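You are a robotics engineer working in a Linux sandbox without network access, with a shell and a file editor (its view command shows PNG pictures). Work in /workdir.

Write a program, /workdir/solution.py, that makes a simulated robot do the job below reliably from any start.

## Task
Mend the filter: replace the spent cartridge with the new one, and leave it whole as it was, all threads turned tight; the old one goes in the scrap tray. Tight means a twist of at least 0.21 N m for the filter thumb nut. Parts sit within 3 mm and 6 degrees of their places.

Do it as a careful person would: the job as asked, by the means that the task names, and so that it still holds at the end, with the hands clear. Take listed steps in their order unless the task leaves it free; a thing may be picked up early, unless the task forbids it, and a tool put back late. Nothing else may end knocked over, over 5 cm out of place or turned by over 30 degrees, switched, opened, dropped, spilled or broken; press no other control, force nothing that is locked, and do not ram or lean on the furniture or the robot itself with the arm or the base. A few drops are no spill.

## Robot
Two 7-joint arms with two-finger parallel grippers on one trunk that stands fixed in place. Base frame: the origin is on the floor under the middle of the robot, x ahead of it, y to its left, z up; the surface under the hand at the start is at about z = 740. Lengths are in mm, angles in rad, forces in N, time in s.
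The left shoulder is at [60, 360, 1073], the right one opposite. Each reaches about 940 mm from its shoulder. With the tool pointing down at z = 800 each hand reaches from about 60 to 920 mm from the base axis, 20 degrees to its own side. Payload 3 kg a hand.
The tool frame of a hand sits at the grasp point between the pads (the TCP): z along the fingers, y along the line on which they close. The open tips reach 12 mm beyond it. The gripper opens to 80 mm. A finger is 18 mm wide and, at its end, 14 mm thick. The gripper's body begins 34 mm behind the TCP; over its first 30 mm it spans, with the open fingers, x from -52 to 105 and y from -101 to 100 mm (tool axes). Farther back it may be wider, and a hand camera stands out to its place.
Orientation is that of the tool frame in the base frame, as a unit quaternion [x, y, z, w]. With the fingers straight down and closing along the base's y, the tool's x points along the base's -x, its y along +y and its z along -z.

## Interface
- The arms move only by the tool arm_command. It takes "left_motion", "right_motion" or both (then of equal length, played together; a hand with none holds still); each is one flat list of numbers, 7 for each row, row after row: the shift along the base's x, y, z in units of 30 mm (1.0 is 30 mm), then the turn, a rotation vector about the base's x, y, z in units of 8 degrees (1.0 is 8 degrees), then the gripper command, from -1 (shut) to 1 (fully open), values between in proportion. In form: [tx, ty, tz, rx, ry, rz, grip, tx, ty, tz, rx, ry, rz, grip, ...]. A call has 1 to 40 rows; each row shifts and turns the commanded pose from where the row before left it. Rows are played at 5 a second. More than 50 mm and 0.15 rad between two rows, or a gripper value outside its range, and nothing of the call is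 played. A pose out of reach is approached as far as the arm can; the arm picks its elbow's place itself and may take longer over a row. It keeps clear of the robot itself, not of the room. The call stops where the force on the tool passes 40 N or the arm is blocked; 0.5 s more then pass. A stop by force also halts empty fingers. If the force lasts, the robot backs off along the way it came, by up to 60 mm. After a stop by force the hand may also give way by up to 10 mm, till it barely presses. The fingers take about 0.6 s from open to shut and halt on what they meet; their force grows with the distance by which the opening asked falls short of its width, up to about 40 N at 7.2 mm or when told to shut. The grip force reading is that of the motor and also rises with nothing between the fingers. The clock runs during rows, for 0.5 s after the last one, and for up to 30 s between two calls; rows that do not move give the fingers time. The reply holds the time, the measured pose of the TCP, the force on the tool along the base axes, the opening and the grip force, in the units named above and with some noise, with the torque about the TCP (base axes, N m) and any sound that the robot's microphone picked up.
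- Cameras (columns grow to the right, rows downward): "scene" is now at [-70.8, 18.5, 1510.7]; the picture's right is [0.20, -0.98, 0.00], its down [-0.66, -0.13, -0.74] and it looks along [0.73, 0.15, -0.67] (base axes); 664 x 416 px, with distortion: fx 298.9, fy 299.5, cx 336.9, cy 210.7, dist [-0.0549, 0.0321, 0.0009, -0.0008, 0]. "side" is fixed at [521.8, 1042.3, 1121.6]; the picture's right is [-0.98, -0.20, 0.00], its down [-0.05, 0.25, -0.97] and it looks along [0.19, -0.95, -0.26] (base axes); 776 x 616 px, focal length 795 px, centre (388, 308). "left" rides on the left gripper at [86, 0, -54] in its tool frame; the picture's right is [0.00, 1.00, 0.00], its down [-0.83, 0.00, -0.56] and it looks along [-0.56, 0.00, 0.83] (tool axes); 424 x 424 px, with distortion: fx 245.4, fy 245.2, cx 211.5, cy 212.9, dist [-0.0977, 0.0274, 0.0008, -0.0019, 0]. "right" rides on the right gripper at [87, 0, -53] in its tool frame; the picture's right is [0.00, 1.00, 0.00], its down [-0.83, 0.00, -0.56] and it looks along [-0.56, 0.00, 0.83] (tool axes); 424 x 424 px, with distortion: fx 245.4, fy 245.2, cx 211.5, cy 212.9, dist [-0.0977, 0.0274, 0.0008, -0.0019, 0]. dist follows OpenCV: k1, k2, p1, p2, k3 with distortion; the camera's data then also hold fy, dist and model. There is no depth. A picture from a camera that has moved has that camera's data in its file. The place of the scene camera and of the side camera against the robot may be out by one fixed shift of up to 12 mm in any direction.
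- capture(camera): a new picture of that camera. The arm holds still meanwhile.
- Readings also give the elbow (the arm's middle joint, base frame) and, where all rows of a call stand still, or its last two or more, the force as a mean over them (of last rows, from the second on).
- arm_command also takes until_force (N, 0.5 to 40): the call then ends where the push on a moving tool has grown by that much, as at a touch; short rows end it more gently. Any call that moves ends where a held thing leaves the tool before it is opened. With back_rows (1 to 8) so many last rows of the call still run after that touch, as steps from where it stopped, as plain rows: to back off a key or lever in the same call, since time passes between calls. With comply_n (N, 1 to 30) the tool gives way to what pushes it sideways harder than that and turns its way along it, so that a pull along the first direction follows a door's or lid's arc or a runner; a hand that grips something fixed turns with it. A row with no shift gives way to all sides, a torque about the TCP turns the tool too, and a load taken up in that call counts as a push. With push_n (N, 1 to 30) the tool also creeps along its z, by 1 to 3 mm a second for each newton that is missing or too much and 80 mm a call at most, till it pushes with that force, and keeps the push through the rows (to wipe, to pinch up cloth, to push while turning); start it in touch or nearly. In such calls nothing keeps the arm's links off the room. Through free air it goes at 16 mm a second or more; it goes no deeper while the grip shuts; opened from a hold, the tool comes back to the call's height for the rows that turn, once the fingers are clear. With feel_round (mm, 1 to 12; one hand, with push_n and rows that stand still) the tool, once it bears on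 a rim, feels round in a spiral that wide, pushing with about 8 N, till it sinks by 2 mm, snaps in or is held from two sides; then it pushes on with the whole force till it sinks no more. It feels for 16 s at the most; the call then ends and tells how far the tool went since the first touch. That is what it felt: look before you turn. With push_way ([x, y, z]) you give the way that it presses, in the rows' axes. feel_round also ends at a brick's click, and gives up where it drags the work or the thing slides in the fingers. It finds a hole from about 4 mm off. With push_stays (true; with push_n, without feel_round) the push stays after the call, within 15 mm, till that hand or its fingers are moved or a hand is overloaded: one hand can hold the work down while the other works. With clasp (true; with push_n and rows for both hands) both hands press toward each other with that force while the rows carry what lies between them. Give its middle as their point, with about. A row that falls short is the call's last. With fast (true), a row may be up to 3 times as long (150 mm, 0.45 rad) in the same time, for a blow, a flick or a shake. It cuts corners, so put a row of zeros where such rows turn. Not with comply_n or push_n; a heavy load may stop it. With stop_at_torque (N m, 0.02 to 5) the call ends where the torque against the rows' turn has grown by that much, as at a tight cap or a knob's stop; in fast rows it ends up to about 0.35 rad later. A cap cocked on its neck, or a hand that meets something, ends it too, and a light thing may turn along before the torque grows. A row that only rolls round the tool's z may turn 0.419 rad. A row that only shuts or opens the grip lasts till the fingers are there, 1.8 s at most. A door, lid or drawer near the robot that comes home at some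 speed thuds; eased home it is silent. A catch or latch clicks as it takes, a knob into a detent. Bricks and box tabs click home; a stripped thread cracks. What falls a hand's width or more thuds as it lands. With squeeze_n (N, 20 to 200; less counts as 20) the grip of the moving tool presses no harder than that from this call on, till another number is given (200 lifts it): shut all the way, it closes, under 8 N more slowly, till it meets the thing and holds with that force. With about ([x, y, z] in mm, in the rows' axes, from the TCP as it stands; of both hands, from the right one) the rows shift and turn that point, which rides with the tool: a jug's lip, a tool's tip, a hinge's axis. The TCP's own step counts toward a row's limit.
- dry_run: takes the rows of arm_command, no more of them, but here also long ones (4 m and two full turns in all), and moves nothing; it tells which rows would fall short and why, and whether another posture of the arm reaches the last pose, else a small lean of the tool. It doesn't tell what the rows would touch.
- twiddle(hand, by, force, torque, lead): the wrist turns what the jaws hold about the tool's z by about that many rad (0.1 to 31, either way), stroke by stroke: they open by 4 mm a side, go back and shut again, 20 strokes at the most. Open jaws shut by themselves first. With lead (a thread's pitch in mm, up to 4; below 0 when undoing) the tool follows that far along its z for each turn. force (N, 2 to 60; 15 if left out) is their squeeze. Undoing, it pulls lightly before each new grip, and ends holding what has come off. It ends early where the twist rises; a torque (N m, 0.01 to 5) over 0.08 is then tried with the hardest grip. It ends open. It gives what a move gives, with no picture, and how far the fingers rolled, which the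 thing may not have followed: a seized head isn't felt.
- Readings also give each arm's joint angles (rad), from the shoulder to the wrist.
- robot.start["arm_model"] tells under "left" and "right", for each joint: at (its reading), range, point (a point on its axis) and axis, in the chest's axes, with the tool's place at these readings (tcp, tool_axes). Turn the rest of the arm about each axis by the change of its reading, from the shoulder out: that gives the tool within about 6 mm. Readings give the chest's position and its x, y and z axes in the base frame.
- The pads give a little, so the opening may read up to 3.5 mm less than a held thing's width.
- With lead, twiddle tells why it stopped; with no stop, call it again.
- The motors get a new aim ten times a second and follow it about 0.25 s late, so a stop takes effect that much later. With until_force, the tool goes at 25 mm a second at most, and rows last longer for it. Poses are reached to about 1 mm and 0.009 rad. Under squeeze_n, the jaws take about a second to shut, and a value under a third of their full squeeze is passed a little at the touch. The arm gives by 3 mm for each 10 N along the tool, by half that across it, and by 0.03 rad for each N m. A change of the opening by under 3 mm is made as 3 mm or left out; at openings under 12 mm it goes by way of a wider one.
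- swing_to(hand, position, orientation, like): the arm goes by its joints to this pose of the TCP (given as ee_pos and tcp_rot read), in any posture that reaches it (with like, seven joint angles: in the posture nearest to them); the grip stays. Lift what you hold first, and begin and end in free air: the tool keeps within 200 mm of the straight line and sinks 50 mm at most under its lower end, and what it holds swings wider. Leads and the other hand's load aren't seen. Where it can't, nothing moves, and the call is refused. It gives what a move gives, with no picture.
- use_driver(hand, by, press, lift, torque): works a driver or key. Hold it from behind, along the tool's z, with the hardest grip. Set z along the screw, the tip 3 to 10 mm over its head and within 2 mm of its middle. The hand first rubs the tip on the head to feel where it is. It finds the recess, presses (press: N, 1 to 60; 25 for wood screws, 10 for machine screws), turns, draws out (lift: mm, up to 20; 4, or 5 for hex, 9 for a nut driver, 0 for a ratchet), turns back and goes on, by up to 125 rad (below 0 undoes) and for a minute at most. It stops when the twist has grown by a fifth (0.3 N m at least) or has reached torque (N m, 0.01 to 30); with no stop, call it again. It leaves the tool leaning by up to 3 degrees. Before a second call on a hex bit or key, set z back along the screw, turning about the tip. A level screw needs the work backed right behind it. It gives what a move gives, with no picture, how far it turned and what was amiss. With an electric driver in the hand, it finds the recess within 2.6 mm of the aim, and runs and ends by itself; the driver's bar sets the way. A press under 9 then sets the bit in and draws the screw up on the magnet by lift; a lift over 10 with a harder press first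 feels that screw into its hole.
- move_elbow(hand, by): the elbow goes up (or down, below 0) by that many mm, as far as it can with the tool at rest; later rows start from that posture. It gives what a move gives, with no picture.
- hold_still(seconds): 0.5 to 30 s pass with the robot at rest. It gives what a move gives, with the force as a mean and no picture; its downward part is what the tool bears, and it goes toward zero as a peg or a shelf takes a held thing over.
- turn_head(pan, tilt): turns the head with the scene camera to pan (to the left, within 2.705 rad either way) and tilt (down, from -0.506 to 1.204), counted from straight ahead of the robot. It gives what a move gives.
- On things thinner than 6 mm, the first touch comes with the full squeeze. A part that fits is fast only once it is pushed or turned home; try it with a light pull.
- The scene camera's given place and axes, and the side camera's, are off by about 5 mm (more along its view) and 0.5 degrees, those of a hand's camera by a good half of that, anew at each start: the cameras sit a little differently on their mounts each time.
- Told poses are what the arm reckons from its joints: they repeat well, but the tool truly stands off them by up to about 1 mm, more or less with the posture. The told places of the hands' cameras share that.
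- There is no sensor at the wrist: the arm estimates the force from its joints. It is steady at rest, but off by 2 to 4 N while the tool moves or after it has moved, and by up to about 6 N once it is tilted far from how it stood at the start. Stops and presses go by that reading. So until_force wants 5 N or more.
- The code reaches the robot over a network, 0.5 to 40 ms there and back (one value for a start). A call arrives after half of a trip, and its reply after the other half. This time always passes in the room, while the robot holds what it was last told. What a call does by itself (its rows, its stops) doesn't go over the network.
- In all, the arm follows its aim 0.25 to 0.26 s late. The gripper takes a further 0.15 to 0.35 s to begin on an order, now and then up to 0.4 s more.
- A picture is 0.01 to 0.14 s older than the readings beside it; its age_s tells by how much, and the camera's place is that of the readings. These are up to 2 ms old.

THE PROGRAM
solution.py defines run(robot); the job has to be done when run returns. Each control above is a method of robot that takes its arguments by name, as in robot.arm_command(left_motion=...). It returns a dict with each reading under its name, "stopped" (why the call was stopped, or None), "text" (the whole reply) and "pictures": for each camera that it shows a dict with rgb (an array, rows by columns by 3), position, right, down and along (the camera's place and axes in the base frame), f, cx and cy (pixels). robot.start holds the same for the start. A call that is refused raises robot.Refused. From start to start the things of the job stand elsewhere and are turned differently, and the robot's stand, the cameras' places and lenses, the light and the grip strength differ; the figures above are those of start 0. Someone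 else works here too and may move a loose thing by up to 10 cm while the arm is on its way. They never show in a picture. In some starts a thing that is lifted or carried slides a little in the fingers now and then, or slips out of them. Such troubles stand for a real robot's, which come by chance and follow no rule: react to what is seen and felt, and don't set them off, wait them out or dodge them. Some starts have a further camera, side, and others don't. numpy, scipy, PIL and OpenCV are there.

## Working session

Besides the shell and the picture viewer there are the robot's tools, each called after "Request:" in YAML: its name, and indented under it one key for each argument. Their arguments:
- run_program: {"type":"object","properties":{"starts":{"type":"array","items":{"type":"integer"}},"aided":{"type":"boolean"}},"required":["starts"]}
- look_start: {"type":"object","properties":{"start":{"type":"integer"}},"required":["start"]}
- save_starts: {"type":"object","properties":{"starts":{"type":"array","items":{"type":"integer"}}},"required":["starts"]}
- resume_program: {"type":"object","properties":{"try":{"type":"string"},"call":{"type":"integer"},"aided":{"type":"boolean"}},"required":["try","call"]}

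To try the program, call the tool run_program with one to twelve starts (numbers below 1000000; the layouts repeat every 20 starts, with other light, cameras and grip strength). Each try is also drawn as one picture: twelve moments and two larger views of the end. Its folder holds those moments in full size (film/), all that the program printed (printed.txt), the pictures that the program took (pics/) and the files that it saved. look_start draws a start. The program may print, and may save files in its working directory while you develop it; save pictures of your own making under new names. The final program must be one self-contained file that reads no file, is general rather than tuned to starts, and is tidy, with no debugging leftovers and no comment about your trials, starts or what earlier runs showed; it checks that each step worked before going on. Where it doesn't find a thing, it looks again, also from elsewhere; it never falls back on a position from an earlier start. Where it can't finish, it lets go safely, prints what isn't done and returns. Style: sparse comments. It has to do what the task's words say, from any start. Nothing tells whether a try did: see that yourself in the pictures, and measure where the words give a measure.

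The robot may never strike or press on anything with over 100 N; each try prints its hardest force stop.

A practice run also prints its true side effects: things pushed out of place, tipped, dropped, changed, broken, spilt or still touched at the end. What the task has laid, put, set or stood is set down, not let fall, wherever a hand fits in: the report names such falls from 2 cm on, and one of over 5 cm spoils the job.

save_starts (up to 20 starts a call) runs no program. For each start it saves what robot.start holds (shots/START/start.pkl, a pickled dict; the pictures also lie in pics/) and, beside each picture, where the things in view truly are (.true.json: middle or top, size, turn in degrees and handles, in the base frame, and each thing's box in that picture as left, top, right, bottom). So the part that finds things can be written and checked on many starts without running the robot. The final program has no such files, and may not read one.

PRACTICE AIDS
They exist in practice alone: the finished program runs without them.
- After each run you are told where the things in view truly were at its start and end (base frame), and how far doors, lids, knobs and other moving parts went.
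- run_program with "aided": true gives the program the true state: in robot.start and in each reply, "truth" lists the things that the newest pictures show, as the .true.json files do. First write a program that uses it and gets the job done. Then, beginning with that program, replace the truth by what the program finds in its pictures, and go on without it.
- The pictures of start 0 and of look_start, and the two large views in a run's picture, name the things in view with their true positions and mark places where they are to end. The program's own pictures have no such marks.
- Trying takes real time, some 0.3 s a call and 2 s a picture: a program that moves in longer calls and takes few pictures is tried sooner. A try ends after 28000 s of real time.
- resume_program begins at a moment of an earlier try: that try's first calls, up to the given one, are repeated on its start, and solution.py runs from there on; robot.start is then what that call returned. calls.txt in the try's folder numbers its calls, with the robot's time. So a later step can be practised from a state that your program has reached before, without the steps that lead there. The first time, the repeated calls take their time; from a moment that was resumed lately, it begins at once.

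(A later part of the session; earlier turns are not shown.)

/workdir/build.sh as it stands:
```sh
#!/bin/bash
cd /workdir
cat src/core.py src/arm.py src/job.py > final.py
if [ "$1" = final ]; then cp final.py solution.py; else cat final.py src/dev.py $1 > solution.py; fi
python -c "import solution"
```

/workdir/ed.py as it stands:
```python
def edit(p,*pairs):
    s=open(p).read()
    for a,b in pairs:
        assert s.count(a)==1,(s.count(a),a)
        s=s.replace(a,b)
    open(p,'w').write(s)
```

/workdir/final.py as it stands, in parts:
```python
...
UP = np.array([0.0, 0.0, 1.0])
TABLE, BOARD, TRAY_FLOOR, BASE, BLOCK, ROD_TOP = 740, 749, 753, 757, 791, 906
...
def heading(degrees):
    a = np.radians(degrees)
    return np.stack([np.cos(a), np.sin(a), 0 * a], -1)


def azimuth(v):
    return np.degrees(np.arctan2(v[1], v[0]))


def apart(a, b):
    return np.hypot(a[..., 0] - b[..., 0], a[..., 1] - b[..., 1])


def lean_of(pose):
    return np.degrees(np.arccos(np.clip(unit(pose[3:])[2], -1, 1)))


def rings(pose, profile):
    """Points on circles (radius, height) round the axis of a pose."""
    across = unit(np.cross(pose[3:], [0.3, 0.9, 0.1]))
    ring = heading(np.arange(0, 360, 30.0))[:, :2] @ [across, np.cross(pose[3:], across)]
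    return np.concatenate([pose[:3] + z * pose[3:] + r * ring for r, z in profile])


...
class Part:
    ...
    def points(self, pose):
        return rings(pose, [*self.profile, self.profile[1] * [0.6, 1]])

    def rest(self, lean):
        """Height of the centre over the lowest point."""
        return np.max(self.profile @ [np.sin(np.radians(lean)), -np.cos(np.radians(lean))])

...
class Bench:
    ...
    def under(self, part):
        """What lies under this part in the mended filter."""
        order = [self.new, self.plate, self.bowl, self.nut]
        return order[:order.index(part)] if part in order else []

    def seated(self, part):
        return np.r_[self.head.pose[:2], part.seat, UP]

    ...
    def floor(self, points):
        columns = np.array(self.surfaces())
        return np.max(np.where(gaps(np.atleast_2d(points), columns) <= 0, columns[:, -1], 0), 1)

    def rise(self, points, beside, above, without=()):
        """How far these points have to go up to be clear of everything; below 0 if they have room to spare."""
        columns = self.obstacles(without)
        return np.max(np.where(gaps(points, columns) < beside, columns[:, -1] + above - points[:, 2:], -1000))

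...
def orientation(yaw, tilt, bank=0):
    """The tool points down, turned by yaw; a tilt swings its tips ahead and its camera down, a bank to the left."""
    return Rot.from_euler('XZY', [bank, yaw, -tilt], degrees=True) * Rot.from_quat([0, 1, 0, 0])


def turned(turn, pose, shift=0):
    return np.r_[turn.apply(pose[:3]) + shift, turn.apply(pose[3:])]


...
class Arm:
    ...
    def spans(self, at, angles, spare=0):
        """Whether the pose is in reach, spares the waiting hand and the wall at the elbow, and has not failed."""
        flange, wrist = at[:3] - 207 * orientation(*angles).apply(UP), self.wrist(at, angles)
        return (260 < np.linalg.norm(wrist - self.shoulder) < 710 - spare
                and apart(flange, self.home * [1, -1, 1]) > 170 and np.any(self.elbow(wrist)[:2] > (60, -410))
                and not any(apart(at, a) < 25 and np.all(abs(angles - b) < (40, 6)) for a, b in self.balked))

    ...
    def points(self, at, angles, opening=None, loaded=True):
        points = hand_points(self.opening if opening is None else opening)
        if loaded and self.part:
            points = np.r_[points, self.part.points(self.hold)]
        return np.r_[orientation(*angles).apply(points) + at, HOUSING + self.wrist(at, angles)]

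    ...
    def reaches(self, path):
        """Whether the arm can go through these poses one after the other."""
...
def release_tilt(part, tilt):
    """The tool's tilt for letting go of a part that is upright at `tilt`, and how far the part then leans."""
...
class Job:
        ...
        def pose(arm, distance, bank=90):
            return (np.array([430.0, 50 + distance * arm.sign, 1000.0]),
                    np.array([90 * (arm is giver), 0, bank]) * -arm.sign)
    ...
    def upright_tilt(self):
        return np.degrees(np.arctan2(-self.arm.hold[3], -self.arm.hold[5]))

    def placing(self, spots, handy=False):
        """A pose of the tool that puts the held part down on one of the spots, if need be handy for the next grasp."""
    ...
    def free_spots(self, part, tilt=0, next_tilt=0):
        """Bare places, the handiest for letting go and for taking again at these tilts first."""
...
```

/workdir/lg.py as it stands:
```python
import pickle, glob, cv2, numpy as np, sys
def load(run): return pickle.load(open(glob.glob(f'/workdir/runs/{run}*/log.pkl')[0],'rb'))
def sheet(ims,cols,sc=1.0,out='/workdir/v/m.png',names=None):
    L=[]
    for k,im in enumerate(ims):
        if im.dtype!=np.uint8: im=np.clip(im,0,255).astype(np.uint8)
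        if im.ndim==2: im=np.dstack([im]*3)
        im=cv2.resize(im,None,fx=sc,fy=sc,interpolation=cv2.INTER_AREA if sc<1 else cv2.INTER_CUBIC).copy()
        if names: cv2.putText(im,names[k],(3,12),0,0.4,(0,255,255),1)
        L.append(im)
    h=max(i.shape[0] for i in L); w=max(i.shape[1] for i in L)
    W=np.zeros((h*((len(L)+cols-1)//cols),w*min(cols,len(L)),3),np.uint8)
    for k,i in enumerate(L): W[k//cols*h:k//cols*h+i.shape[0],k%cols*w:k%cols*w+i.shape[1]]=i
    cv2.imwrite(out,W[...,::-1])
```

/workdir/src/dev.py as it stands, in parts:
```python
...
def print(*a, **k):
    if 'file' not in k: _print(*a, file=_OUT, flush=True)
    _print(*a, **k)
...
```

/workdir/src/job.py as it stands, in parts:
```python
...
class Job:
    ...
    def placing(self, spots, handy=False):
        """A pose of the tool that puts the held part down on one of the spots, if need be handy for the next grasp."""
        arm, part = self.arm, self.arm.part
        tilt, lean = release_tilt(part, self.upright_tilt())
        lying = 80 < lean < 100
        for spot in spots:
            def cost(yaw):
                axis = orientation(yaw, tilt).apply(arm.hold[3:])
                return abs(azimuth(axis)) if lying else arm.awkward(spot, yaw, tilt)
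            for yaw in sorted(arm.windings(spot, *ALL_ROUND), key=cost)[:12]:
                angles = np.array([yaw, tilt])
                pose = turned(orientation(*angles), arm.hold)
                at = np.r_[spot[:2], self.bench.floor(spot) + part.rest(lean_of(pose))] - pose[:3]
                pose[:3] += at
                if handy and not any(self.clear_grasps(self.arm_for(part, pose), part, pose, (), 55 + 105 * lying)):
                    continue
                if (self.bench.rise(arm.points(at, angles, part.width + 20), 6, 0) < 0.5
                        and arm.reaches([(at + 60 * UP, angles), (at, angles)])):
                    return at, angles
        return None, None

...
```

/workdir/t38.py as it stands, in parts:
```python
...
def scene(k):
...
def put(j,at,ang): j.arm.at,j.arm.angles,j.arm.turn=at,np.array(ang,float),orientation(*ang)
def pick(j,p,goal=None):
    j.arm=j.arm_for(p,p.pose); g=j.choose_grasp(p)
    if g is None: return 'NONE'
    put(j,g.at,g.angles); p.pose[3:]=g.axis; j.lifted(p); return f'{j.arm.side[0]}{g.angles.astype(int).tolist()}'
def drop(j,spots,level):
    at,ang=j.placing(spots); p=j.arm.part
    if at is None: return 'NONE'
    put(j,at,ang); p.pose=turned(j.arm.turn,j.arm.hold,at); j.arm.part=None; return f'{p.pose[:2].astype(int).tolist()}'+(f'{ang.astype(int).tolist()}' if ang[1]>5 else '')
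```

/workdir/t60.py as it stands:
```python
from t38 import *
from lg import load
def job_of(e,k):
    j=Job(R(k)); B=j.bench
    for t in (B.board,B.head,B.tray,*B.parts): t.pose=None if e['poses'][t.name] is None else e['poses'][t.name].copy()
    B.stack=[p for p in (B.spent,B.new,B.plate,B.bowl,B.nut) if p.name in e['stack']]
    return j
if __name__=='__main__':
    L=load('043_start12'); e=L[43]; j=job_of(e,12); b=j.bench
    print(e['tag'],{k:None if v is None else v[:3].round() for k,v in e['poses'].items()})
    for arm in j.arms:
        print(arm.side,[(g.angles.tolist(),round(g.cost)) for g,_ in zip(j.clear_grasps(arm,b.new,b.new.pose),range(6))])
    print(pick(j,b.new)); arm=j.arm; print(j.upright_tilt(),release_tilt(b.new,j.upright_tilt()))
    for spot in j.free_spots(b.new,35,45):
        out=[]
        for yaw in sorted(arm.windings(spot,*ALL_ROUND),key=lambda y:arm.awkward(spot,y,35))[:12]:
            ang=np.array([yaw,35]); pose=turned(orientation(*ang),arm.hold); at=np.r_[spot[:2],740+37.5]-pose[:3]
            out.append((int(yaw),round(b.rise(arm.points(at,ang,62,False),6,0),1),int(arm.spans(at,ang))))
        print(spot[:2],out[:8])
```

Request:
run_program:
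  starts: [0,2,3,7,11,13,15,16]
  aided: true

```text
start 0: the program ran to its end; ended at 707 s after 310 calls; force stops 0; side effects: none; picture: runs/051_start0/film.png
truly, at the start (base frame, mm): filter head middle [711.0, 113.0, 828.0], turned -67.0 degrees; new cartridge middle [637.0, -82.0, 786.0], turned -92.0 degrees; pressure plate middle [711.0, 113.0, 874.0], turned -67.0 degrees; filter bowl middle [711.0, 113.0, 840.0], turned -67.0 degrees; filter thumb nut middle [711.0, 113.0, 896.0], turned -67.0 degrees; spent cartridge middle [711.0, 113.0, 828.0], turned -67.0 degrees; scrap top [639.0, 322.0, 753.0], turned -85.0 degrees; scrap tray middle [639.0, 322.0, 764.0], turned -85.0 degrees; filter parts board middle [697.0, 126.0, 744.0], turned -85.0 degrees
truly, at the end (base frame, mm): filter head middle [712.0, 113.0, 828.0], turned -67.0 degrees; new cartridge middle [637.0, -82.0, 786.0], turned -92.0 degrees; pressure plate middle [712.0, 113.0, 874.0], turned -67.0 degrees; filter bowl middle [477.0, -129.0, 789.0], turned 49.0 degrees; filter thumb nut middle [526.0, 25.0, 748.0], turned 19.0 degrees; spent cartridge middle [712.0, 113.0, 828.0], turned -67.0 degrees; scrap top [639.0, 322.0, 753.0], turned -85.0 degrees
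Setback: the thumb nut slipped out
stood: takes 1 tilt 0 ends ['135>135(0.113)']
Setback: the bowl has moved
stood: takes 2 tilt 0 ends ['15>12(0.130)', '15>12(0.128)', '-45>-46(0.106)']
stood: takes 2 tilt 0 ends ['-180>179(0.184)', '-105>-105(0.023)']
The filter has its new cartridge and is tight; the spent one is in the scrap tray.
cpu 94 pics 81

start 2: the program ran to its end; ended at 870 s after 347 calls; force stops 0; side effects: none; picture: runs/051_start2/film.png
truly, at the start (base frame, mm): filter head middle [622.0, 20.0, 828.0], turned -98.0 degrees; new cartridge middle [596.0, -178.0, 786.0], turned -169.0 degrees; pressure plate middle [622.0, 20.0, 874.0], turned -98.0 degrees; filter bowl middle [622.0, 20.0, 840.0], turned -98.0 degrees; filter thumb nut middle [622.0, 20.0, 896.0], turned -98.0 degrees; spent cartridge middle [622.0, 20.0, 828.0], turned -98.0 degrees; scrap top [590.0, 231.0, 753.0], turned -91.0 degrees; scrap tray middle [590.0, 231.0, 764.0], turned -91.0 degrees; filter parts board middle [627.0, 30.0, 744.0], turned -91.0 degrees
truly, at the end (base frame, mm): filter head middle [622.0, 20.0, 828.0], turned -98.0 degrees; new cartridge middle [596.0, -179.0, 786.0], turned -168.0 degrees; pressure plate middle [623.0, 20.0, 874.0], turned -98.0 degrees; filter bowl middle [623.0, 20.0, 840.0], turned -98.0 degrees; filter thumb nut middle [529.0, -44.0, 763.0], turned -107.0 degrees; spent cartridge middle [623.0, 20.0, 828.0], turned -98.0 degrees; scrap top [590.0, 230.0, 753.0], turned -91.0 degrees; filter parts board middle [627.0, 30.0, 744.0], turned -91.0 degrees; scrap tray middle [590.0, 230.0, 764.0], turned -91.0 degrees
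Setback: the thumb nut slipped out
Setback: there was no free place for the thumb nut
Setback: there was no free place for the thumb nut
Setback: there was no free place for the thumb nut
Setback: there was no free place for the thumb nut
Setback: there was no free place for the thumb nut
Setback: there was no free place for the thumb nut
Setback: there was no free place for the thumb nut
Setback: there was no free place for the thumb nut
Setback: there was no free place for the thumb nut
Setback: there was no free place for the thumb nut
Setback: there was no free place for the thumb nut
Traceback (most recent call last):
  File "solution.py", line 1700, in run
    job.persist(*todo[0][1:])
    ~~~~~~~~~~~^^^^^^^^^^^^^^
  File "solution.py", line 1626, in persist
    raise Stuck(trouble or 'it does not stay in place')
<run_path>.Stuck: there was no free place for the thumb nut

During handling of the above exception, another exception occurred:

Traceback (most recent call last):
  File "solution.py", line 1794, in run
    try: _run(_Robot(robot))
         ~~~~^^^^^^^^^^^^^^^
  File "solution.py", line 1704, in run
    print(f'Stopped, because {error}. Not done:', '; '.join(name for name, _, _ in todo))
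                                                  ~~~~~~~~~^^^^^^^^^^^^^^^^^^^^^^^^^^^^^
  File "solution.py", line 1704, in <genexpr>
    print(f'Stopped, because {error}. Not done:', '; '.join(name for name, _, _ in todo))
                                                                     ^^^^^^^^^^
ValueError: not enough values to unpack (expected 3, got 2)

cpu 91 pics 74

start 3: the program ran to its end; ended at 837 s after 404 calls; force stops 0; side effects: none; picture: runs/051_start3/film.png
truly, at the start (base frame, mm): filter head middle [638.0, 53.0, 828.0], turned -97.0 degrees; new cartridge middle [558.0, -112.0, 786.0], turned -78.0 degrees; pressure plate middle [638.0, 53.0, 874.0], turned -97.0 degrees; filter bowl middle [638.0, 53.0, 840.0], turned -97.0 degrees; filter thumb nut middle [638.0, 53.0, 896.0], turned -97.0 degrees; spent cartridge middle [638.0, 53.0, 828.0], turned -97.0 degrees; scrap top [644.0, 245.0, 753.0], turned -93.0 degrees; scrap tray middle [644.0, 245.0, 764.0], turned -93.0 degrees; filter parts board middle [675.0, 43.0, 744.0], turned -93.0 degrees
truly, at the end (base frame, mm): filter head middle [638.0, 53.0, 828.0], turned -97.0 degrees; new cartridge middle [558.0, -112.0, 786.0], turned -78.0 degrees; pressure plate middle [638.0, 53.0, 874.0], turned -97.0 degrees; filter bowl middle [405.0, -125.0, 789.0], turned -76.0 degrees; filter thumb nut middle [438.0, 55.0, 748.0], turned 135.0 degrees; spent cartridge middle [638.0, 53.0, 828.0], turned -97.0 degrees; scrap top [644.0, 245.0, 753.0], turned -93.0 degrees
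stood: takes 1 tilt 0 ends ['0>4(0.117)']
stood: takes 1 tilt 0 ends ['150>151(0.162)']
Setback: the bowl slipped out
Setback: the bowl slipped out
Setback: the bowl slipped out
stood: takes 4 tilt 0 ends ['129>138(0.146)', '-105>-120(0.084)', '30>31(0.105)', '30>30(0.106)', '30>135(0.149)']
The filter has its new cartridge and is tight; the spent one is in the scrap tray.
cpu 92 pics 94

start 7: the program ran to its end; ended at 573 s after 234 calls; force stops 0; side effects: none; picture: runs/051_start7/film.png
truly, at the start (base frame, mm): filter head middle [615.0, -1.0, 828.0], turned -112.0 degrees; new cartridge middle [582.0, -140.0, 786.0], turned 137.0 degrees; pressure plate middle [615.0, -1.0, 874.0], turned -112.0 degrees; filter bowl middle [615.0, -1.0, 840.0], turned -112.0 degrees; filter thumb nut middle [615.0, -1.0, 896.0], turned -112.0 degrees; spent cartridge middle [615.0, -1.0, 828.0], turned -112.0 degrees; scrap top [619.0, 174.0, 753.0], turned -96.0 degrees; scrap tray middle [619.0, 174.0, 764.0], turned -96.0 degrees; water filter leaflet middle [913.0, 230.0, 873.0], turned -91.0 degrees
truly, at the end (base frame, mm): filter head middle [615.0, -1.0, 828.0], turned -112.0 degrees; new cartridge middle [582.0, -140.0, 786.0], turned 137.0 degrees; pressure plate middle [615.0, -1.0, 874.0], turned -112.0 degrees; filter bowl middle [404.0, -171.0, 789.0], turned 160.0 degrees; filter thumb nut middle [442.0, 98.0, 748.0], turned -45.0 degrees; spent cartridge middle [615.0, -1.0, 828.0], turned -112.0 degrees; scrap top [618.0, 174.0, 753.0], turned -96.0 degrees
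stood: takes 1 tilt 0 ends ['-75>-75(0.138)']
stood: takes 1 tilt 0 ends ['-135>-135(0.111)']
stood: takes 1 tilt 0 ends ['-15>-16(0.128)']
The filter has its new cartridge and is tight; the spent one is in the scrap tray.
cpu 70 pics 63

start 11: the program ran to its end; ended at 639 s after 274 calls; force stops 0; side effects: none; picture: runs/051_start11/film.png
truly, at the start (base frame, mm): filter head middle [723.0, 80.0, 828.0], turned -105.0 degrees; new cartridge middle [701.0, -97.0, 786.0], turned -58.0 degrees; pressure plate middle [723.0, 80.0, 874.0], turned -105.0 degrees; filter bowl middle [723.0, 80.0, 840.0], turned -105.0 degrees; filter thumb nut middle [723.0, 80.0, 896.0], turned -105.0 degrees; spent cartridge middle [723.0, 80.0, 828.0], turned -105.0 degrees; scrap top [700.0, 257.0, 753.0], turned -92.0 degrees; scrap tray middle [700.0, 257.0, 764.0], turned -92.0 degrees
truly, at the end (base frame, mm): filter head middle [723.0, 80.0, 828.0], turned -105.0 degrees; new cartridge middle [701.0, -97.0, 786.0], turned -58.0 degrees; pressure plate middle [723.0, 80.0, 874.0], turned -105.0 degrees; filter bowl middle [536.0, -133.0, 789.0], turned 78.0 degrees; filter thumb nut middle [521.0, 89.0, 748.0], turned -45.0 degrees; spent cartridge middle [723.0, 80.0, 828.0], turned -105.0 degrees; scrap top [700.0, 257.0, 753.0], turned -92.0 degrees
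Setback: the bowl slipped out
stood: takes 2 tilt 0 ends ['30>29(0.066)', '30>16(0.055)']
stood: takes 1 tilt 0 ends ['120>122(0.104)']
stood: takes 2 tilt 0 ends ['0>-1(0.053)', '30>27(0.071)']
The filter has its new cartridge and is tight; the spent one is in the scrap tray.
cpu 80 pics 73

start 13: the program ran to its end; ended at 563 s after 234 calls; force stops 0; side effects: none; picture: runs/051_start13/film.png
truly, at the start (base frame, mm): filter head middle [755.0, 90.0, 828.0], turned -96.0 degrees; new cartridge middle [706.0, -124.0, 786.0], turned -141.0 degrees; pressure plate middle [755.0, 90.0, 874.0], turned -96.0 degrees; filter bowl middle [755.0, 90.0, 840.0], turned -96.0 degrees; filter thumb nut middle [755.0, 90.0, 896.0], turned -96.0 degrees; spent cartridge middle [755.0, 90.0, 828.0], turned -96.0 degrees; scrap top [708.0, 286.0, 753.0], turned -92.0 degrees; scrap tray middle [708.0, 286.0, 764.0], turned -92.0 degrees
truly, at the end (base frame, mm): filter head middle [755.0, 90.0, 828.0], turned -96.0 degrees; new cartridge middle [706.0, -124.0, 786.0], turned -141.0 degrees; pressure plate middle [755.0, 90.0, 874.0], turned -96.0 degrees; filter bowl middle [558.0, 165.0, 789.0], turned -3.0 degrees; filter thumb nut middle [565.0, -2.0, 748.0], turned -45.0 degrees; spent cartridge middle [755.0, 90.0, 828.0], turned -96.0 degrees; scrap top [708.0, 286.0, 753.0], turned -92.0 degrees
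stood: takes 1 tilt 0 ends ['60>62(0.046)']
stood: takes 1 tilt 0 ends ['-135>-133(0.139)']
stood: takes 1 tilt 0 ends ['45>45(0.101)']
The filter has its new cartridge and is tight; the spent one is in the scrap tray.
cpu 60 pics 63

start 15: the program ran to its end; ended at 787 s after 456 calls; force stops 0; side effects: wf bowl on the floor; picture: runs/051_start15/film.png
truly, at the start (base frame, mm): filter head middle [644.0, -29.0, 828.0], turned -78.0 degrees; new cartridge middle [625.0, -210.0, 786.0], turned -116.0 degrees; pressure plate middle [644.0, -29.0, 874.0], turned -78.0 degrees; filter bowl middle [644.0, -29.0, 840.0], turned -78.0 degrees; filter thumb nut middle [644.0, -29.0, 896.0], turned -78.0 degrees; spent cartridge middle [644.0, -29.0, 828.0], turned -78.0 degrees; scrap top [602.0, 153.0, 753.0], turned -91.0 degrees; scrap tray middle [602.0, 153.0, 764.0], turned -91.0 degrees; filter parts board middle [638.0, -48.0, 744.0], turned -91.0 degrees; water filter leaflet middle [895.0, 203.0, 873.0], turned -92.0 degrees
truly, at the end (base frame, mm): filter head middle [644.0, -29.0, 828.0], turned -78.0 degrees; new cartridge middle [625.0, -210.0, 786.0], turned -116.0 degrees; pressure plate middle [644.0, -29.0, 874.0], turned -78.0 degrees; filter bowl middle [467.0, 115.0, 29.0], turned -173.0 degrees; filter thumb nut middle [455.0, -95.0, 748.0], turned -15.0 degrees; spent cartridge middle [644.0, -29.0, 828.0], turned -78.0 degrees; scrap top [602.0, 153.0, 753.0], turned -91.0 degrees
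stood: takes 2 tilt 0 ends ['-150>-150(0.135)', '0>1(0.197)']
Traceback (most recent call last):
  File "solution.py", line 1700, in run
    job.persist(*todo[0][1:])
    ~~~~~~~~~~~^^^^^^^^^^^^^^
  File "solution.py", line 1621, in persist
    if step(*parts):
       ~~~~^^^^^^^^
  File "solution.py", line 1630, in take_off
    self.locate(part)
    ~~~~~~~~~~~^^^^^^
  File "solution.py", line 1170, in locate
    raise Stuck(f'the {part.name} was not found')
<run_path>.Stuck: the bowl was not found

During handling of the above exception, another exception occurred:

Traceback (most recent call last):
  File "solution.py", line 1794, in run
    try: _run(_Robot(robot))
         ~~~~^^^^^^^^^^^^^^^
  File "solution.py", line 1704, in run
    print(f'Stopped, because {error}. Not done:', '; '.join(name for name, _, _ in todo))
                                                  ~~~~~~~~~^^^^^^^^^^^^^^^^^^^^^^^^^^^^^
  File "solution.py", line 1704, in <genexpr>
    print(f'Stopped, because {error}. Not done:', '; '.join(name for name, _, _ in todo))
                                                                     ^^^^^^^^^^
ValueError: not enough values to unpack (expected 3, got 2)

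cpu 76 pics 82

start 16: the program ran to its end; ended at 634 s after 332 calls; force stops 0; side effects: wf bowl on the floor; picture: runs/051_start16/film.png
truly, at the start (base frame, mm): filter head middle [690.0, -85.0, 828.0], turned -78.0 degrees; new cartridge middle [577.0, -273.0, 786.0], turned -99.0 degrees; pressure plate middle [690.0, -85.0, 874.0], turned -78.0 degrees; filter bowl middle [690.0, -85.0, 840.0], turned -78.0 degrees; filter thumb nut middle [690.0, -85.0, 896.0], turned -78.0 degrees; spent cartridge middle [690.0, -85.0, 828.0], turned -78.0 degrees; scrap top [639.0, 140.0, 753.0], turned -87.0 degrees; scrap tray middle [639.0, 140.0, 764.0], turned -87.0 degrees
truly, at the end (base frame, mm): filter head middle [690.0, -85.0, 828.0], turned -78.0 degrees; new cartridge middle [577.0, -273.0, 786.0], turned -99.0 degrees; pressure plate middle [690.0, -85.0, 874.0], turned -78.0 degrees; filter bowl middle [545.0, -108.0, 29.0], turned 90.0 degrees; filter thumb nut middle [486.0, -149.0, 748.0], turned -15.0 degrees; spent cartridge middle [690.0, -85.0, 828.0], turned -78.0 degrees; scrap top [639.0, 141.0, 753.0], turned -87.0 degrees; filter parts board middle [689.0, -57.0, 744.0], turned -87.0 degrees
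Traceback (most recent call last):
  File "solution.py", line 1700, in run
    job.persist(*todo[0][1:])
    ~~~~~~~~~~~^^^^^^^^^^^^^^
  File "solution.py", line 1621, in persist
    if step(*parts):
       ~~~~^^^^^^^^
  File "solution.py", line 1630, in take_off
    self.locate(part)
    ~~~~~~~~~~~^^^^^^
  File "solution.py", line 1170, in locate
    raise Stuck(f'the {part.name} was not found')
<run_path>.Stuck: the bowl was not found

During handling of the above exception, another exception occurred:

Traceback (most recent call last):
  File "solution.py", line 1794, in run
    try: _run(_Robot(robot))
         ~~~~^^^^^^^^^^^^^^^
  File "solution.py", line 1704, in run
    print(f'Stopped, because {error}. Not done:', '; '.join(name for name, _, _ in todo))
                                                  ~~~~~~~~~^^^^^^^^^^^^^^^^^^^^^^^^^^^^^
  File "solution.py", line 1704, in <genexpr>
    print(f'Stopped, because {error}. Not done:', '; '.join(name for name, _, _ in todo))
                                                                     ^^^^^^^^^^
ValueError: not enough values to unpack (expected 3, got 2)

cpu 70 pics 61
```

```bash
cd /workdir && cut -c1-200 runs/051_start2/dev.txt | head -34; echo; echo ==15; cut -c1-170 runs/051_start15/dev.txt | grep -v "^ " | tail -32 | head -28; echo ==16; cut -c1-170 runs/051_start16/dev.txt | grep -v "^ " | sed -n 8,40p
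```

```text
[    32] calibrate left [-0.5 -0.3 -1.6] [0.52, -0.15, -0.07] filter head [620.6  21.2 749. ] lean 90 az 82 err [ -1.4   1.2 -79. ] true tilt 0
[    40] height_on_rod   0.76 rise 0
[    40] height_on_rod   0.75 rise 0
[    40] examine_rod #11 True thumb nut [620.4  21.4 896. ] lean 0 az 0 err [-1.6  1.4  0. ] true tilt 0 head [620.4  21.4]
[   189]   stop: twiddle it has come off its thread and is still held [621.2, 20.9, 915.3] [0.9, 0.5, -1.4] []
[   236] placing   [442.1 -70.1 754.5] [ 0.  -0.3]
[   237]   stop: arm_command stopped in row 17 (left hand): the held thing left the tool; the commanded pose is now the measured one [538.8, -30.4, 859.9] [-0.1, -0.8, 0.4] ['heard: thud']
Setback: the thumb nut slipped out
[   256] weigh   0.61 lean 90
[   256] examine #14 True thumb nut [533.  -21.9 763.3] lean 90 az 170 err [-1.   0.1 -0.7] true tilt 90
[   256] choose_grasp   left [530.3 -21.5 765.4] [-9.7 20. ] open 55
[   262] placing   None None
[   262] placing   None None
[   266] SWING left ([530.4, -21.2, 992.1], [1.323, 0.185, -0.63, 2.196, -0.143, 0.501, 0.663])
[   268] placing   None None
[   291] lower   above 24.4 z 764.4 F [1.2 0.1 2.5]
Setback: there was no free place for the thumb nut
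[   333] calibrate right [ 0.9  0.5 -2.9] [-0.08, 0.01, 0.03] filter head [622.1  20.9 749. ] lean 90 az 82 err [  0.1   0.9 -79. ] true tilt 0
[   340] weigh   0.39 lean 180
[   344] weigh   0.57 lean 90
[   344] examine #27 True thumb nut [535.1 -18.8 763.3] lean 90 az 170 err [ 0.1  0.2 -0.7] true tilt 90
[   344] choose_grasp   right [532.3 -18.3 765.4] [-9.7 20. ] open 55
[   351] placing   None None
[   351] placing   None None
[   355] SWING right ([532.6, -19.1, 991.8], [0.841, 0.112, -0.182, 2.217, -0.414, 0.618, 1.15])
[   355] placing   None None
[   378] lower   above 24.1 z 764.1 F [-1.  -0.8 -1. ]
Setback: there was no free place for the thumb nut
[   395] ELBOW right [  37. -419. 1393.] [  37. -418. 1394.]
[   397] ELBOW right [  16. -439. 1387.] [  16. -439. 1387.]
[   399] ELBOW right [  -7. -463. 1376.] [ -26. -426. 1381.]
[   401] ELBOW right [ -51. -438. 1370.] [ -51. -438. 1370.]
[   403] ELBOW right [ -80. -450. 1354.] [ -80. -450. 1354.]
[   404] ELBOW right [-105. -457. 1337.] [-119. -400. 1343.]

==15
[   491] examine #45 True bowl [ 449.1 -257.9  788.5] lean 0 az 0 err [ 0.1  0.1 -0.5] true tilt 0
[   491] choose_grasp   right [ 449.1 -257.9  825. ] [0. 0.] open 80
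[   510]   stop: arm_command None [482.3, -270.7, 877.2] [0.2, 1.3, 0.5] ['heard: thud, thud']
[   512] TIPPED az -75
[   512]   stop: arm_command None [482.6, -270.9, 881.6] [-1.2, 3.0, 1.3] ['heard: thud']
[   525] examine #49 False bowl: none
[   544] height_on_rod   -0.03 rise 115
[   544] examine_rod #52 False bowl: none head [643.9 -28. ]
[   587] ELBOW left [-132.  463. 1316.] [-139.  436. 1320.]
[   654] weigh   0.19 lean 90
[   664] weigh   0.19 lean 90
[   670] weigh   0.18 lean 90
[   670] examine #66 False bowl: none
[   689] height_on_rod   -0.02 rise 115
[   689] examine_rod #69 False bowl: none head [643.5 -28.2]
[   698] ELBOW left [ -73.  484. 1344.] [ -85.  452. 1351.]
[   736] ELBOW right [ -80. -408. 1364.] [ -79. -408. 1364.]
[   737] ELBOW right [-114. -412. 1345.] [-114. -411. 1345.]
[   746] ELBOW right [-143. -412. 1323.] [-143. -412. 1323.]
[   766] weigh   0.21 lean 90
[   775] weigh   0.19 lean 90
[   781] weigh   0.19 lean 90
[   781] examine #81 False bowl: none
Traceback (most recent call last):
<run_path>.Stuck: the bowl was not found

During handling of the above exception, another exception occurred:

==16
[   271] height_on_rod   0.06 rise 102
[   281] lower   above 8.4 z 900.4 F [-0.2 -0.1  0.2]
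[   284] examine_rod #14 True bowl [690.2 -84.7 839.5] lean 0 az 0 err [ 0.2  1.3 -0.5] true tilt 0 head [690.2 -84.7]
[   284] choose_grasp   left [690.2 -84.7 876. ] [0. 0.] open 80
[   290] placing   [507.8  17.8 825. ] [0.  0.1]
[   306] lower   above 16.0 z 825.0 F [ 0.8 -0.4 -0.4]
[   319] weigh   0.78 lean 0
[   319] examine #18 True bowl [508.   17.8 788.5] lean 0 az 0 err [-0.  -0.2 -0.5] true tilt 0
[   319] choose_grasp   left [508.   17.8 825. ] [0. 0.] open 80
[   336] TIPPED az -45
[   336]   stop: arm_command None [516.3, 9.3, 933.2] [2.1, -2.5, 0.1] ['heard: thud']
[   345] examine #22 False bowl: none
[   353] height_on_rod   -0.03 rise 115
[   353] examine_rod #25 False bowl: none head [690.1 -84.8]
[   367] examine #28 False bowl: none
[   398] calibrate right [3.5 0.9 0.6] [-0.37, -0.27, 0.05] filter head [690.  -85.4 749. ] lean 90 az 102 err [ -0.   -0.4 -79. ] true tilt 0
[   409] weigh   0.17 lean 90
[   415] weigh   0.19 lean 90
[   415] examine #40 False bowl: none
[   443] examine #42 False bowl: none
[   472] examine #45 False bowl: none
[   494] examine #47 False bowl: none
[   551] height_on_rod   -0.06 rise 98
[   551] examine_rod #52 False bowl: none head [690.4 -84.9]
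[   561] ELBOW left [ -24.  464. 1371.] [ -36.  435. 1376.]
[   567] ELBOW right [-146. -400. 1323.] [-146. -400. 1323.]
[   569] ELBOW right [-124. -412. 1338.] [-125. -412. 1337.]
[   571] ELBOW right [-102. -422. 1350.] [-105. -371. 1355.]
[   631] examine #60 False bowl: none
Traceback (most recent call last):
<run_path>.Stuck: the bowl was not found

During handling of the above exception, another exception occurred:
```

```bash
cd /workdir && cat t38.py; cat > t74.py <<'E'
from t60 import *
L=load('051_start2'); e=L[13]; j=job_of(e,2); b=j.bench
b.nut.pose=np.r_[533,-21.9,763.3,heading(170)]
print(pick(j,b.nut)); arm=j.arm; part=b.nut; print(arm.hold,j.upright_tilt(),release_tilt(part,j.upright_tilt()))
tilt,lean=release_tilt(part,j.upright_tilt())
for spot in j.free_spots(part,tilt,0)[:2]:
    for yaw in (0,30):
        ang=np.array([yaw,tilt]); pose=turned(orientation(*ang),arm.hold); at=np.r_[spot[:2],b.floor(spot)+part.rest(lean_of(pose))]-pose[:3]
        print(spot,at,lean_of(pose),b.rise(arm.points(at,ang,part.width+20),6,0),b.rise(arm.points(at,ang,part.width+20,False),6,0),arm.spans(at,ang))
        P=arm.points(at,ang,part.width+20,False); k=P[:,2].argmin(); print(orientation(*ang).inv().apply(P[k]-at),P[k])
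E
python t74.py; grep -h "thumb nut.*lean 90" -A3 runs/0[34]*/dev.txt | cut -c1-130 | head -30
```

```text
import sys; sys.path.insert(0,'/workdir')
from final import *
import final, pickle, json, glob
np.set_printoptions(precision=1,suppress=True,linewidth=200)
class R:
    Refused=Exception
    def __init__(s,k): s.start=pickle.load(open(f'shots/{k}/start.pkl','rb'))
final.Arm.reaches=lambda s,p: all(s.spans(*x) for x in p)
def setup(k):
    j=Job(R(k)); T={}
    for f in glob.glob(f'shots/{k}/pics/*.true.json'):
        d=json.load(open(f)); d=d if isinstance(d,list) else d.get('things',d)
        for t in d: T[t['name']]=t
    return j,T


def scene(k):
    j,T=setup(k); b=j.bench
    P=lambda n,z,dy=0: np.r_[T[n]['centre'][:2],z,heading(T[n]['yaw']+dy)]
    b.tray.pose=P('scrap tray',749); 
    if 'filter parts board' in T: b.board.pose=P('filter parts board',740)
    else:
        w=b.tray.pose[3:]*np.sign(b.tray.pose[4]); b.board.pose=np.r_[b.tray.pose[:2]-200*w[:2]+41*np.cross(w,UP)[:2],740,w]
    b.head.pose=P('filter head',749); b.put_head(b.head.pose); b.new.pose=np.r_[T['new cartridge']['centre'][:2],786.5,UP]
    b.new.pose[2]=T['new cartridge']['centre'][2]
    if T['new cartridge']['tilt']==90: b.new.pose[3:]=heading(14)
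    j.arm=min(j.arms,key=lambda a:apart(a.shoulder,b.head.pose)); j.arm=j.arm_for(b.new,b.new.pose); return j
def put(j,at,ang): j.arm.at,j.arm.angles,j.arm.turn=at,np.array(ang,float),orientation(*ang)
def pick(j,p,goal=None):
    j.arm=j.arm_for(p,p.pose); g=j.choose_grasp(p)
    if g is None: return 'NONE'
    put(j,g.at,g.angles); p.pose[3:]=g.axis; j.lifted(p); return f'{j.arm.side[0]}{g.angles.astype(int).tolist()}'
def drop(j,spots,level):
    at,ang=j.placing(spots); p=j.arm.part
    if at is None: return 'NONE'
    put(j,at,ang); p.pose=turned(j.arm.turn,j.arm.hold,at); j.arm.part=None; return f'{p.pose[:2].astype(int).tolist()}'+(f'{ang.astype(int).tolist()}' if ang[1]>5 else '')
l[-10, 20]
[-1.9  0.   2.9  0.9 -0.  -0.3] -70.0 (np.float64(-50.0), np.float64(20.0))
[442.1 -70.1 740. ] [443.1 -70.1 753.6] 19.999999999999993 64.81340526548638 64.81340526548638 True
[ -9.  -24.2  12. ] [439.7 -94.3 739. ]
[442.1 -70.1 740. ] [442.9 -69.6 753.6] 19.999999999999993 68.56821312093439 68.56821312093439 True
[ -9.  -24.2  12. ] [452.1 -92.3 739. ]
[441.8 -85.1 740. ] [442.8 -85.1 753.6] 19.999999999999993 62.815215014656474 62.815215014656474 True
[ -9.  -24.2  12. ] [ 439.4 -109.3  739. ]
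[441.8 -85.1 740. ] [442.7 -84.6 753.6] 19.999999999999993 71.63500783287225 71.63500783287225 True
[ -9.  -24.2  12. ] [ 451.9 -107.3  739. ]
```

```bash
cd /workdir && cat t53.py; grep -l "lean 90\|lean 45\|lean 135" runs/*/dev.txt | wc -l; grep -h "True thumb nut\|True pressure plate" runs/*/dev.txt | grep "examine #" | sed -E 's/.*True (thumb nut|pressure plate).*lean ([0-9]+) .*/\1 \2/' | sort | uniq -c
```

```text
from t38 import *
from multiprocessing import Pool
from collections import Counter
def one(it):
    rng=np.random.default_rng(it); k=it%20; j=scene(k); b=j.bench
    for p in (b.nut,b.bowl,b.plate): pick(j,p); drop(j,j.free_spots(p),TABLE)
    pick(j,b.spent); drop(j,[b.tray.pose[:3]],TRAY_FLOOR)
    p=b.new if it//20%2==0 else b.bowl
    if p is b.bowl:
        for q in (b.new,b.plate): q.pose=b.seated(q); b.stack.append(q)
    c=p.pose[:3].copy() if rng.random()<.5 else (p.pose[:3]+b.head.pose[:3])/2
    while True:
        xy=c+heading(rng.uniform(0,360))*rng.uniform(0,150)
        lean=rng.choice([0,90,90]); ax=heading(rng.uniform(0,360))*np.sin(np.radians(lean))+UP*np.cos(np.radians(lean))
        fl=b.floor(xy)[0]; pose=np.r_[xy[:2],fl+p.rest(lean),ax]
        if 0<fl<750 and b.rise(p.points(pose),0.01,0,[p])<0.5 and b.rise(rings(pose,[(p.radius,0)]),0.01,0,[p])<0.5: break
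    p.pose=pose; s=f'{k} {p.name[:4]} {pose[:2].astype(int)} {lean} az{azimuth(ax):.0f}:'; cr=0
    for n in range(1,6):
        lean=lean_of(p.pose); r=pick(j,p,b.seated(p)); s+=' '+r
        if r=='NONE': return 'none',s
        arm=j.arm
        if (arm.angles[1]>0 or abs(arm.angles[0]-arm.bearing(arm.at))>90) and arm.cramped(arm.at,abs(arm.angles[1])): s+='!'; cr=1
        if (lean<4 or p.two_ended and abs(lean-90)<4) and abs(j.upright_tilt()-p.tilt)<3: return f'{p.name[:4]}{n}'+'!'*cr,s
        tilt,ln=release_tilt(p,j.upright_tilt()); spots=j.free_spots(p,tilt,-45 if 80<ln<100 else p.tilt)
        at,ang=j.placing(spots,True)
        if at is None: s+=' nothandy'; at,ang=j.placing(spots)
        if at is None: return 'noplace',s
        if arm.cramped(at,ang[1]): s+=' !'; cr=1
        put(j,at,ang); p.pose=turned(arm.turn,arm.hold,at); arm.part=None; s+=f' >{p.pose[:2].astype(int).tolist()}{ang.astype(int).tolist()}'
        if lean_of(p.pose)<10 or p.two_ended and lean_of(p.pose)>170: p.pose[3:]=UP
    return 'loop',s
if __name__=='__main__':
    R=Pool(8).map(one,range(320)); print(Counter(r for r,_ in R))
    for r,s in R:
        if r in('loop','noplace','none') or '!' in r or r[4:5] in '45' or 'nothandy' in s: print(r,s[:200])
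117
     94 pressure plate 0
      1 pressure plate 13
      4 pressure plate 15
      2 pressure plate 17
     16 pressure plate 180
     95 thumb nut 0
      1 thumb nut 1
      1 thumb nut 10
      2 thumb nut 11
      2 thumb nut 12
      1 thumb nut 14
      1 thumb nut 18
     10 thumb nut 180
      1 thumb nut 2
      1 thumb nut 21
      1 thumb nut 23
      3 thumb nut 24
      1 thumb nut 26
      3 thumb nut 3
      1 thumb nut 4
      6 thumb nut 5
      5 thumb nut 6
      1 thumb nut 8
      1 thumb nut 9
     11 thumb nut 90
```

```bash
cd /workdir && cat > t75.py <<'E'
from t38 import *
from multiprocessing import Pool
from collections import Counter
def one(it):
    rng=np.random.default_rng(it); k=it%20; j=scene(k); b=j.bench
    p=b.nut if it//20%2==0 else b.plate; late=it//40%2
    for q in (b.nut,b.bowl,b.plate):
        pick(j,q); drop(j,j.free_spots(q),TABLE)
        if q is p and not late: break
    if late:
        pick(j,b.spent); drop(j,[b.tray.pose[:3]],TRAY_FLOOR)
        for q in b.under(p): q.pose=b.seated(q); b.stack.append(q)
    c=p.pose[:3].copy() if rng.random()<.5 else (p.pose[:3]+b.head.pose[:3])/2
    while True:
        xy=c+heading(rng.uniform(0,360))*rng.uniform(0,100)
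        lean=rng.choice([20,45,90,90,180] if p is b.nut else [20,90,135,180]); ax=heading(rng.uniform(0,360))*np.sin(np.radians(lean))+UP*np.cos(np.radians(lean))
        fl=b.floor(xy)[0]; pose=np.r_[xy[:2],fl+p.rest(lean),ax]
        if 0<fl<760 and b.rise(p.points(pose),0.01,0,[p])<0.5 and b.rise(rings(pose,[(p.radius,0)]),0.01,0,[p])<0.5: break
    p.pose=pose; s=f'{it} {p.name[:4]} {pose[:3].astype(int)} dh{apart(pose,b.head.pose):.0f} {lean} az{azimuth(ax):.0f}:'; l0=f'{p.name[:4]}{lean}'
    for n in range(1,6):
        lean=lean_of(p.pose); r=pick(j,p,b.seated(p)); s+=' '+r
        if r=='NONE': return l0+' none',s
        arm=j.arm
        if abs(j.upright_tilt())>174: return f'{l0} flip{n}',s
        if lean<4 and abs(j.upright_tilt()-p.tilt)<3: return f'{l0} ok{n}',s
        tilt,ln=release_tilt(p,j.upright_tilt()); spots=j.free_spots(p,tilt,-45 if 80<ln<100 else p.tilt)
        at,ang=j.placing(spots)
        if at is None: return l0+' noplace',s
        put(j,at,ang); p.pose=turned(arm.turn,arm.hold,at); arm.part=None; ln=lean_of(p.pose); s+=f' >{p.pose[:2].astype(int).tolist()}{ang.astype(int).tolist()}l{ln:.0f}'
        stable=[(35,0),(60,45),(120,90),(181,180)] if p is b.nut else [(70,0),(100,90),(145,135),(181,180)]
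        ln=next(v for top,v in stable if ln<top); p.pose[3:]=heading(azimuth(p.pose[3:]))*np.sin(np.radians(ln))+UP*np.cos(np.radians(ln))
        p.pose[2]=b.floor(p.pose[:3])[0]+p.rest(ln)
    return l0+' loop',s
if __name__=='__main__':
    R=Pool(8).map(one,range(400)); print(sorted(Counter(r for r,_ in R).items()))
    c=Counter()
    for r,s in R:
        if r.split()[1] in('loop','noplace','none'):
            c[r]+=1
            if c[r]<5: print(r,s[:170])
E
time python t75.py
```

```text
[('pres180 flip1', 42), ('pres180 flip2', 5), ('pres180 none', 1), ('pres20 none', 5), ('pres20 noplace', 6), ('pres20 ok2', 62), ('pres90 flip2', 2), ('pres90 none', 7), ('pres90 noplace', 46), ('pres90 ok2', 24), ('thum180 flip1', 48), ('thum180 flip2', 2), ('thum180 none', 2), ('thum20 none', 5), ('thum20 ok2', 35), ('thum45 none', 4), ('thum45 noplace', 16), ('thum45 ok2', 15), ('thum45 ok3', 1), ('thum90 none', 8), ('thum90 noplace', 39), ('thum90 ok2', 19), ('thum90 ok3', 6)]
thum20 none 0 thum [617  78 759] dh100 20 az-67: NONE
thum90 noplace 2 thum [420   5 754] dh202 90 az-144: l[36, 20]
thum45 noplace 5 thum [605 129 760] dh139 45 az16: l[-163, 0]
thum90 noplace 6 thum [572 -30 763] dh145 90 az-5: l[-4, -20] >[468, -113][-15, 22]l48 l[-14, -20]
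thum90 none 9 thum [629  86 763] dh128 90 az-6: NONE
thum20 none 10 thum [619  48 767] dh57 20 az-57: NONE
thum90 noplace 11 thum [466 123 754] dh261 90 az53: l[53, -50]
thum90 noplace 16 thum [ 578 -110  763] dh114 90 az-136: l[43, 20]
pres90 noplace 21 pres [465 -68 762] dh227 90 az-133: l[-132, -45]
pres90 noplace 22 pres [ 446 -153  762] dh247 90 az165: l[-14, 20]
pres90 noplace 23 pres [596 131 779] dh88 90 az109: l[-51, 35]
pres20 noplace 24 pres [381 235 755] dh281 20 az-157: l[23, -10]
pres90 noplace 29 pres [ 528 -269  762] dh279 90 az137: l[-43, 20]
thum45 noplace 50 thum [601 -50 760] dh137 45 az85: l[-94, 0]
pres20 none 72 pres [567  19 764] dh124 20 az-102: NONE
pres20 none 79 pres [585 138 764] dh112 20 az135: NONE
thum45 noplace 83 thum [496  87 751] dh146 45 az123: l[-56, 20]
thum45 noplace 90 thum [ 452 -119  751] dh288 45 az-109: l[-109, -20]
pres90 none 110 pres [541 122 762] dh145 90 az-107: NONE
pres20 noplace 119 pres [607 113 772] dh79 20 az6: l[-13, 10]
thum45 none 123 thum [557  69 760] dh82 45 az63: NONE
thum20 none 125 thum [650  25 759] dh85 20 az-46: NONE
thum90 none 130 thum [501 -57 754] dh212 90 az-89: NONE
thum45 none 135 thum [533  21 760] dh122 45 az80: NONE
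pres90 none 140 pres [619 170 771] dh108 90 az-105: NONE
pres90 none 146 pres [564 133 771] dh208 90 az-34: NONE
thum90 none 178 thum [562 -53 763] dh108 90 az100: NONE
pres20 none 186 pres [508 120 755] dh244 20 az-35: NONE
pres90 none 190 pres [654 206 775] dh142 90 az-148: NONE
pres20 none 193 pres [565  40 755] dh195 20 az174: NONE
thum90 none 203 thum [532  69 754] dh107 90 az114: NONE
thum180 none 205 thum [646 184 756] dh145 180 az151: NONE
thum180 none 215 thum [590 -45 764] dh56 180 az-151: NONE
pres20 noplace 230 pres [373 239 755] dh347 20 az144: l[-35, -10]
pres20 noplace 266 pres [386 239 755] dh413 20 az121: l[-59, -10]
thum20 none 289 thum [633 130 763] dh169 20 az-21: NONE
pres180 none 306 pres [531 137 748] dh235 180 az7: NONE
thum45 none 321 thum [577  -6 760] dh99 45 az-160: NONE
thum45 none 338 thum [607 -67 768] dh85 45 az-49: NONE
real	3m2.137s
user	5m46.243s
sys	0m9.848s
```

```bash
cd /workdir && python - <<'E'
from ed import edit
edit('src/job.py',
('''                if (self.bench.rise(arm.points(at, angles, part.width + 20), 6, 0) < 0.5
                        and arm.reaches([(at + 60 * UP, angles), (at, angles)])):
                    return at, angles
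''','''                rise = max(self.bench.rise(arm.points(at, angles, part.width + 20), 6, 0), 0)
                at += rise * UP
                if rise < (0.5 if part.tall else 7) and arm.reaches([(at + 60 * UP, angles), (at, angles)]):
                    return at, angles
'''))
E
./build.sh; sed -i 's/range(400)/range(280)/' t75.py; time python t75.py | grep -v " none "
```

```text
[('pres180 flip1', 28), ('pres180 flip2', 3), ('pres20 none', 5), ('pres20 noplace', 3), ('pres20 ok2', 45), ('pres90 flip2', 1), ('pres90 none', 6), ('pres90 noplace', 4), ('pres90 ok2', 45), ('thum180 flip1', 32), ('thum180 flip2', 1), ('thum180 none', 2), ('thum20 none', 3), ('thum20 ok2', 29), ('thum45 none', 2), ('thum45 ok2', 22), ('thum45 ok3', 2), ('thum90 flip2', 2), ('thum90 none', 4), ('thum90 ok2', 32), ('thum90 ok3', 9)]
pres90 noplace 23 pres [596 131 779] dh88 90 az109: l[-51, 35]
pres20 noplace 24 pres [381 235 755] dh281 20 az-157: l[23, -10]
pres90 noplace 191 pres [625  46 771] dh103 90 az-147: l[32, 35]
pres90 noplace 229 pres [ 583 -154  771] dh153 90 az-137: l[43, 35]
pres20 noplace 230 pres [373 239 755] dh347 20 az144: l[-35, -10]
pres20 noplace 266 pres [386 239 755] dh413 20 az121: l[-59, -10]
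pres90 noplace 277 pres [564  92 771] dh161 90 az-145: l[54, 35]
real	1m52.641s
user	3m30.460s
sys	0m7.151s
```

```bash
cd /workdir && sed -e "s/if at is None: return l0+' noplace',s/if at is None: return j/" t75.py | sed '/^if __name__/,$d' > t76.py && cat >> t76.py <<'E'
for it in (23,24,191,230):
    j=one(it); arm=j.arm; part=arm.part; b=j.bench
    tilt,lean=release_tilt(part,j.upright_tilt()); print(it,arm.hold,round(j.upright_tilt()),tilt,lean)
    for spot in j.free_spots(part,tilt,0)[:1]:
      for yaw in (-60,0,60):
        ang=np.array([yaw,tilt]); pose=turned(orientation(*ang),arm.hold); at=np.r_[spot[:2],b.floor(spot)+part.rest(lean_of(pose))]-pose[:3]
        P=arm.points(at,ang,part.width+20); k=P[:,2].argmin()
        print('  ',at,round(lean_of(pose)),round(b.rise(P,6,0),1),arm.spans(at,ang),orientation(*ang).inv().apply(P[k]-at),P[k])
E
python t76.py
```

```text
23 [ 4.2  0.  -3.   0.8  0.  -0.6] -55 -50.0 5.0
   [471.8 173.4 744.7] 5 25.0 True [ -9. -22.  12.] [451.  165.4 730.1]
   [472.  173.8 744.7] 5 13.7 True [ -9. -22.  12.] [468.6 151.8 730.1]
   [471.8 174.2 744.7] 5 43.9 True [ -9. -22.  12.] [489.1 160.3 730.1]
24 [ 1.8 -0.   0.7  0.5  0.  -0.9] -30 -29.999999999999996 0.0
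   [429.9 201.2 747.7] 0 7.2 True [ -9. -22.  12.] [411.8 188.7 732.8]
   [430.9 202.8 747.7] 0 7.2 True [ -9. -22.  12.] [432.7 180.8 732.8]
   [429.9 204.5 747.7] 0 7.2 True [ -9. -22.  12.] [449.9 195.  732.8]
191 [ 6.4 -0.  -0.4  0.8 -0.  -0.6] -55 -50.0 5.0
   [525.   29.7 744.7] 5 21.9 True [ -9. -22.  12.] [504.2  21.7 730.1]
   [526.9  33.  744.7] 5 61.5 True [ -9. -22.  12.] [523.5  11.  730.1]
   [525.   36.4 744.7] 5 21.9 True [ -9. -22.  12.] [542.3  22.4 730.1]
230 [ 1.8  0.   0.7  0.5 -0.  -0.9] -30 -30.000000000000004 0.0
   [465.3 246.7 747.7] 0 7.2 True [ -9. -22.  12.] [447.1 234.2 732.8]
   [466.2 248.4 747.7] 0 7.2 True [ -9. -22.  12.] [468.  226.4 732.8]
   [465.3 250.  747.7] 0 7.2 True [ -9. -22.  12.] [485.2 240.6 732.8]
```

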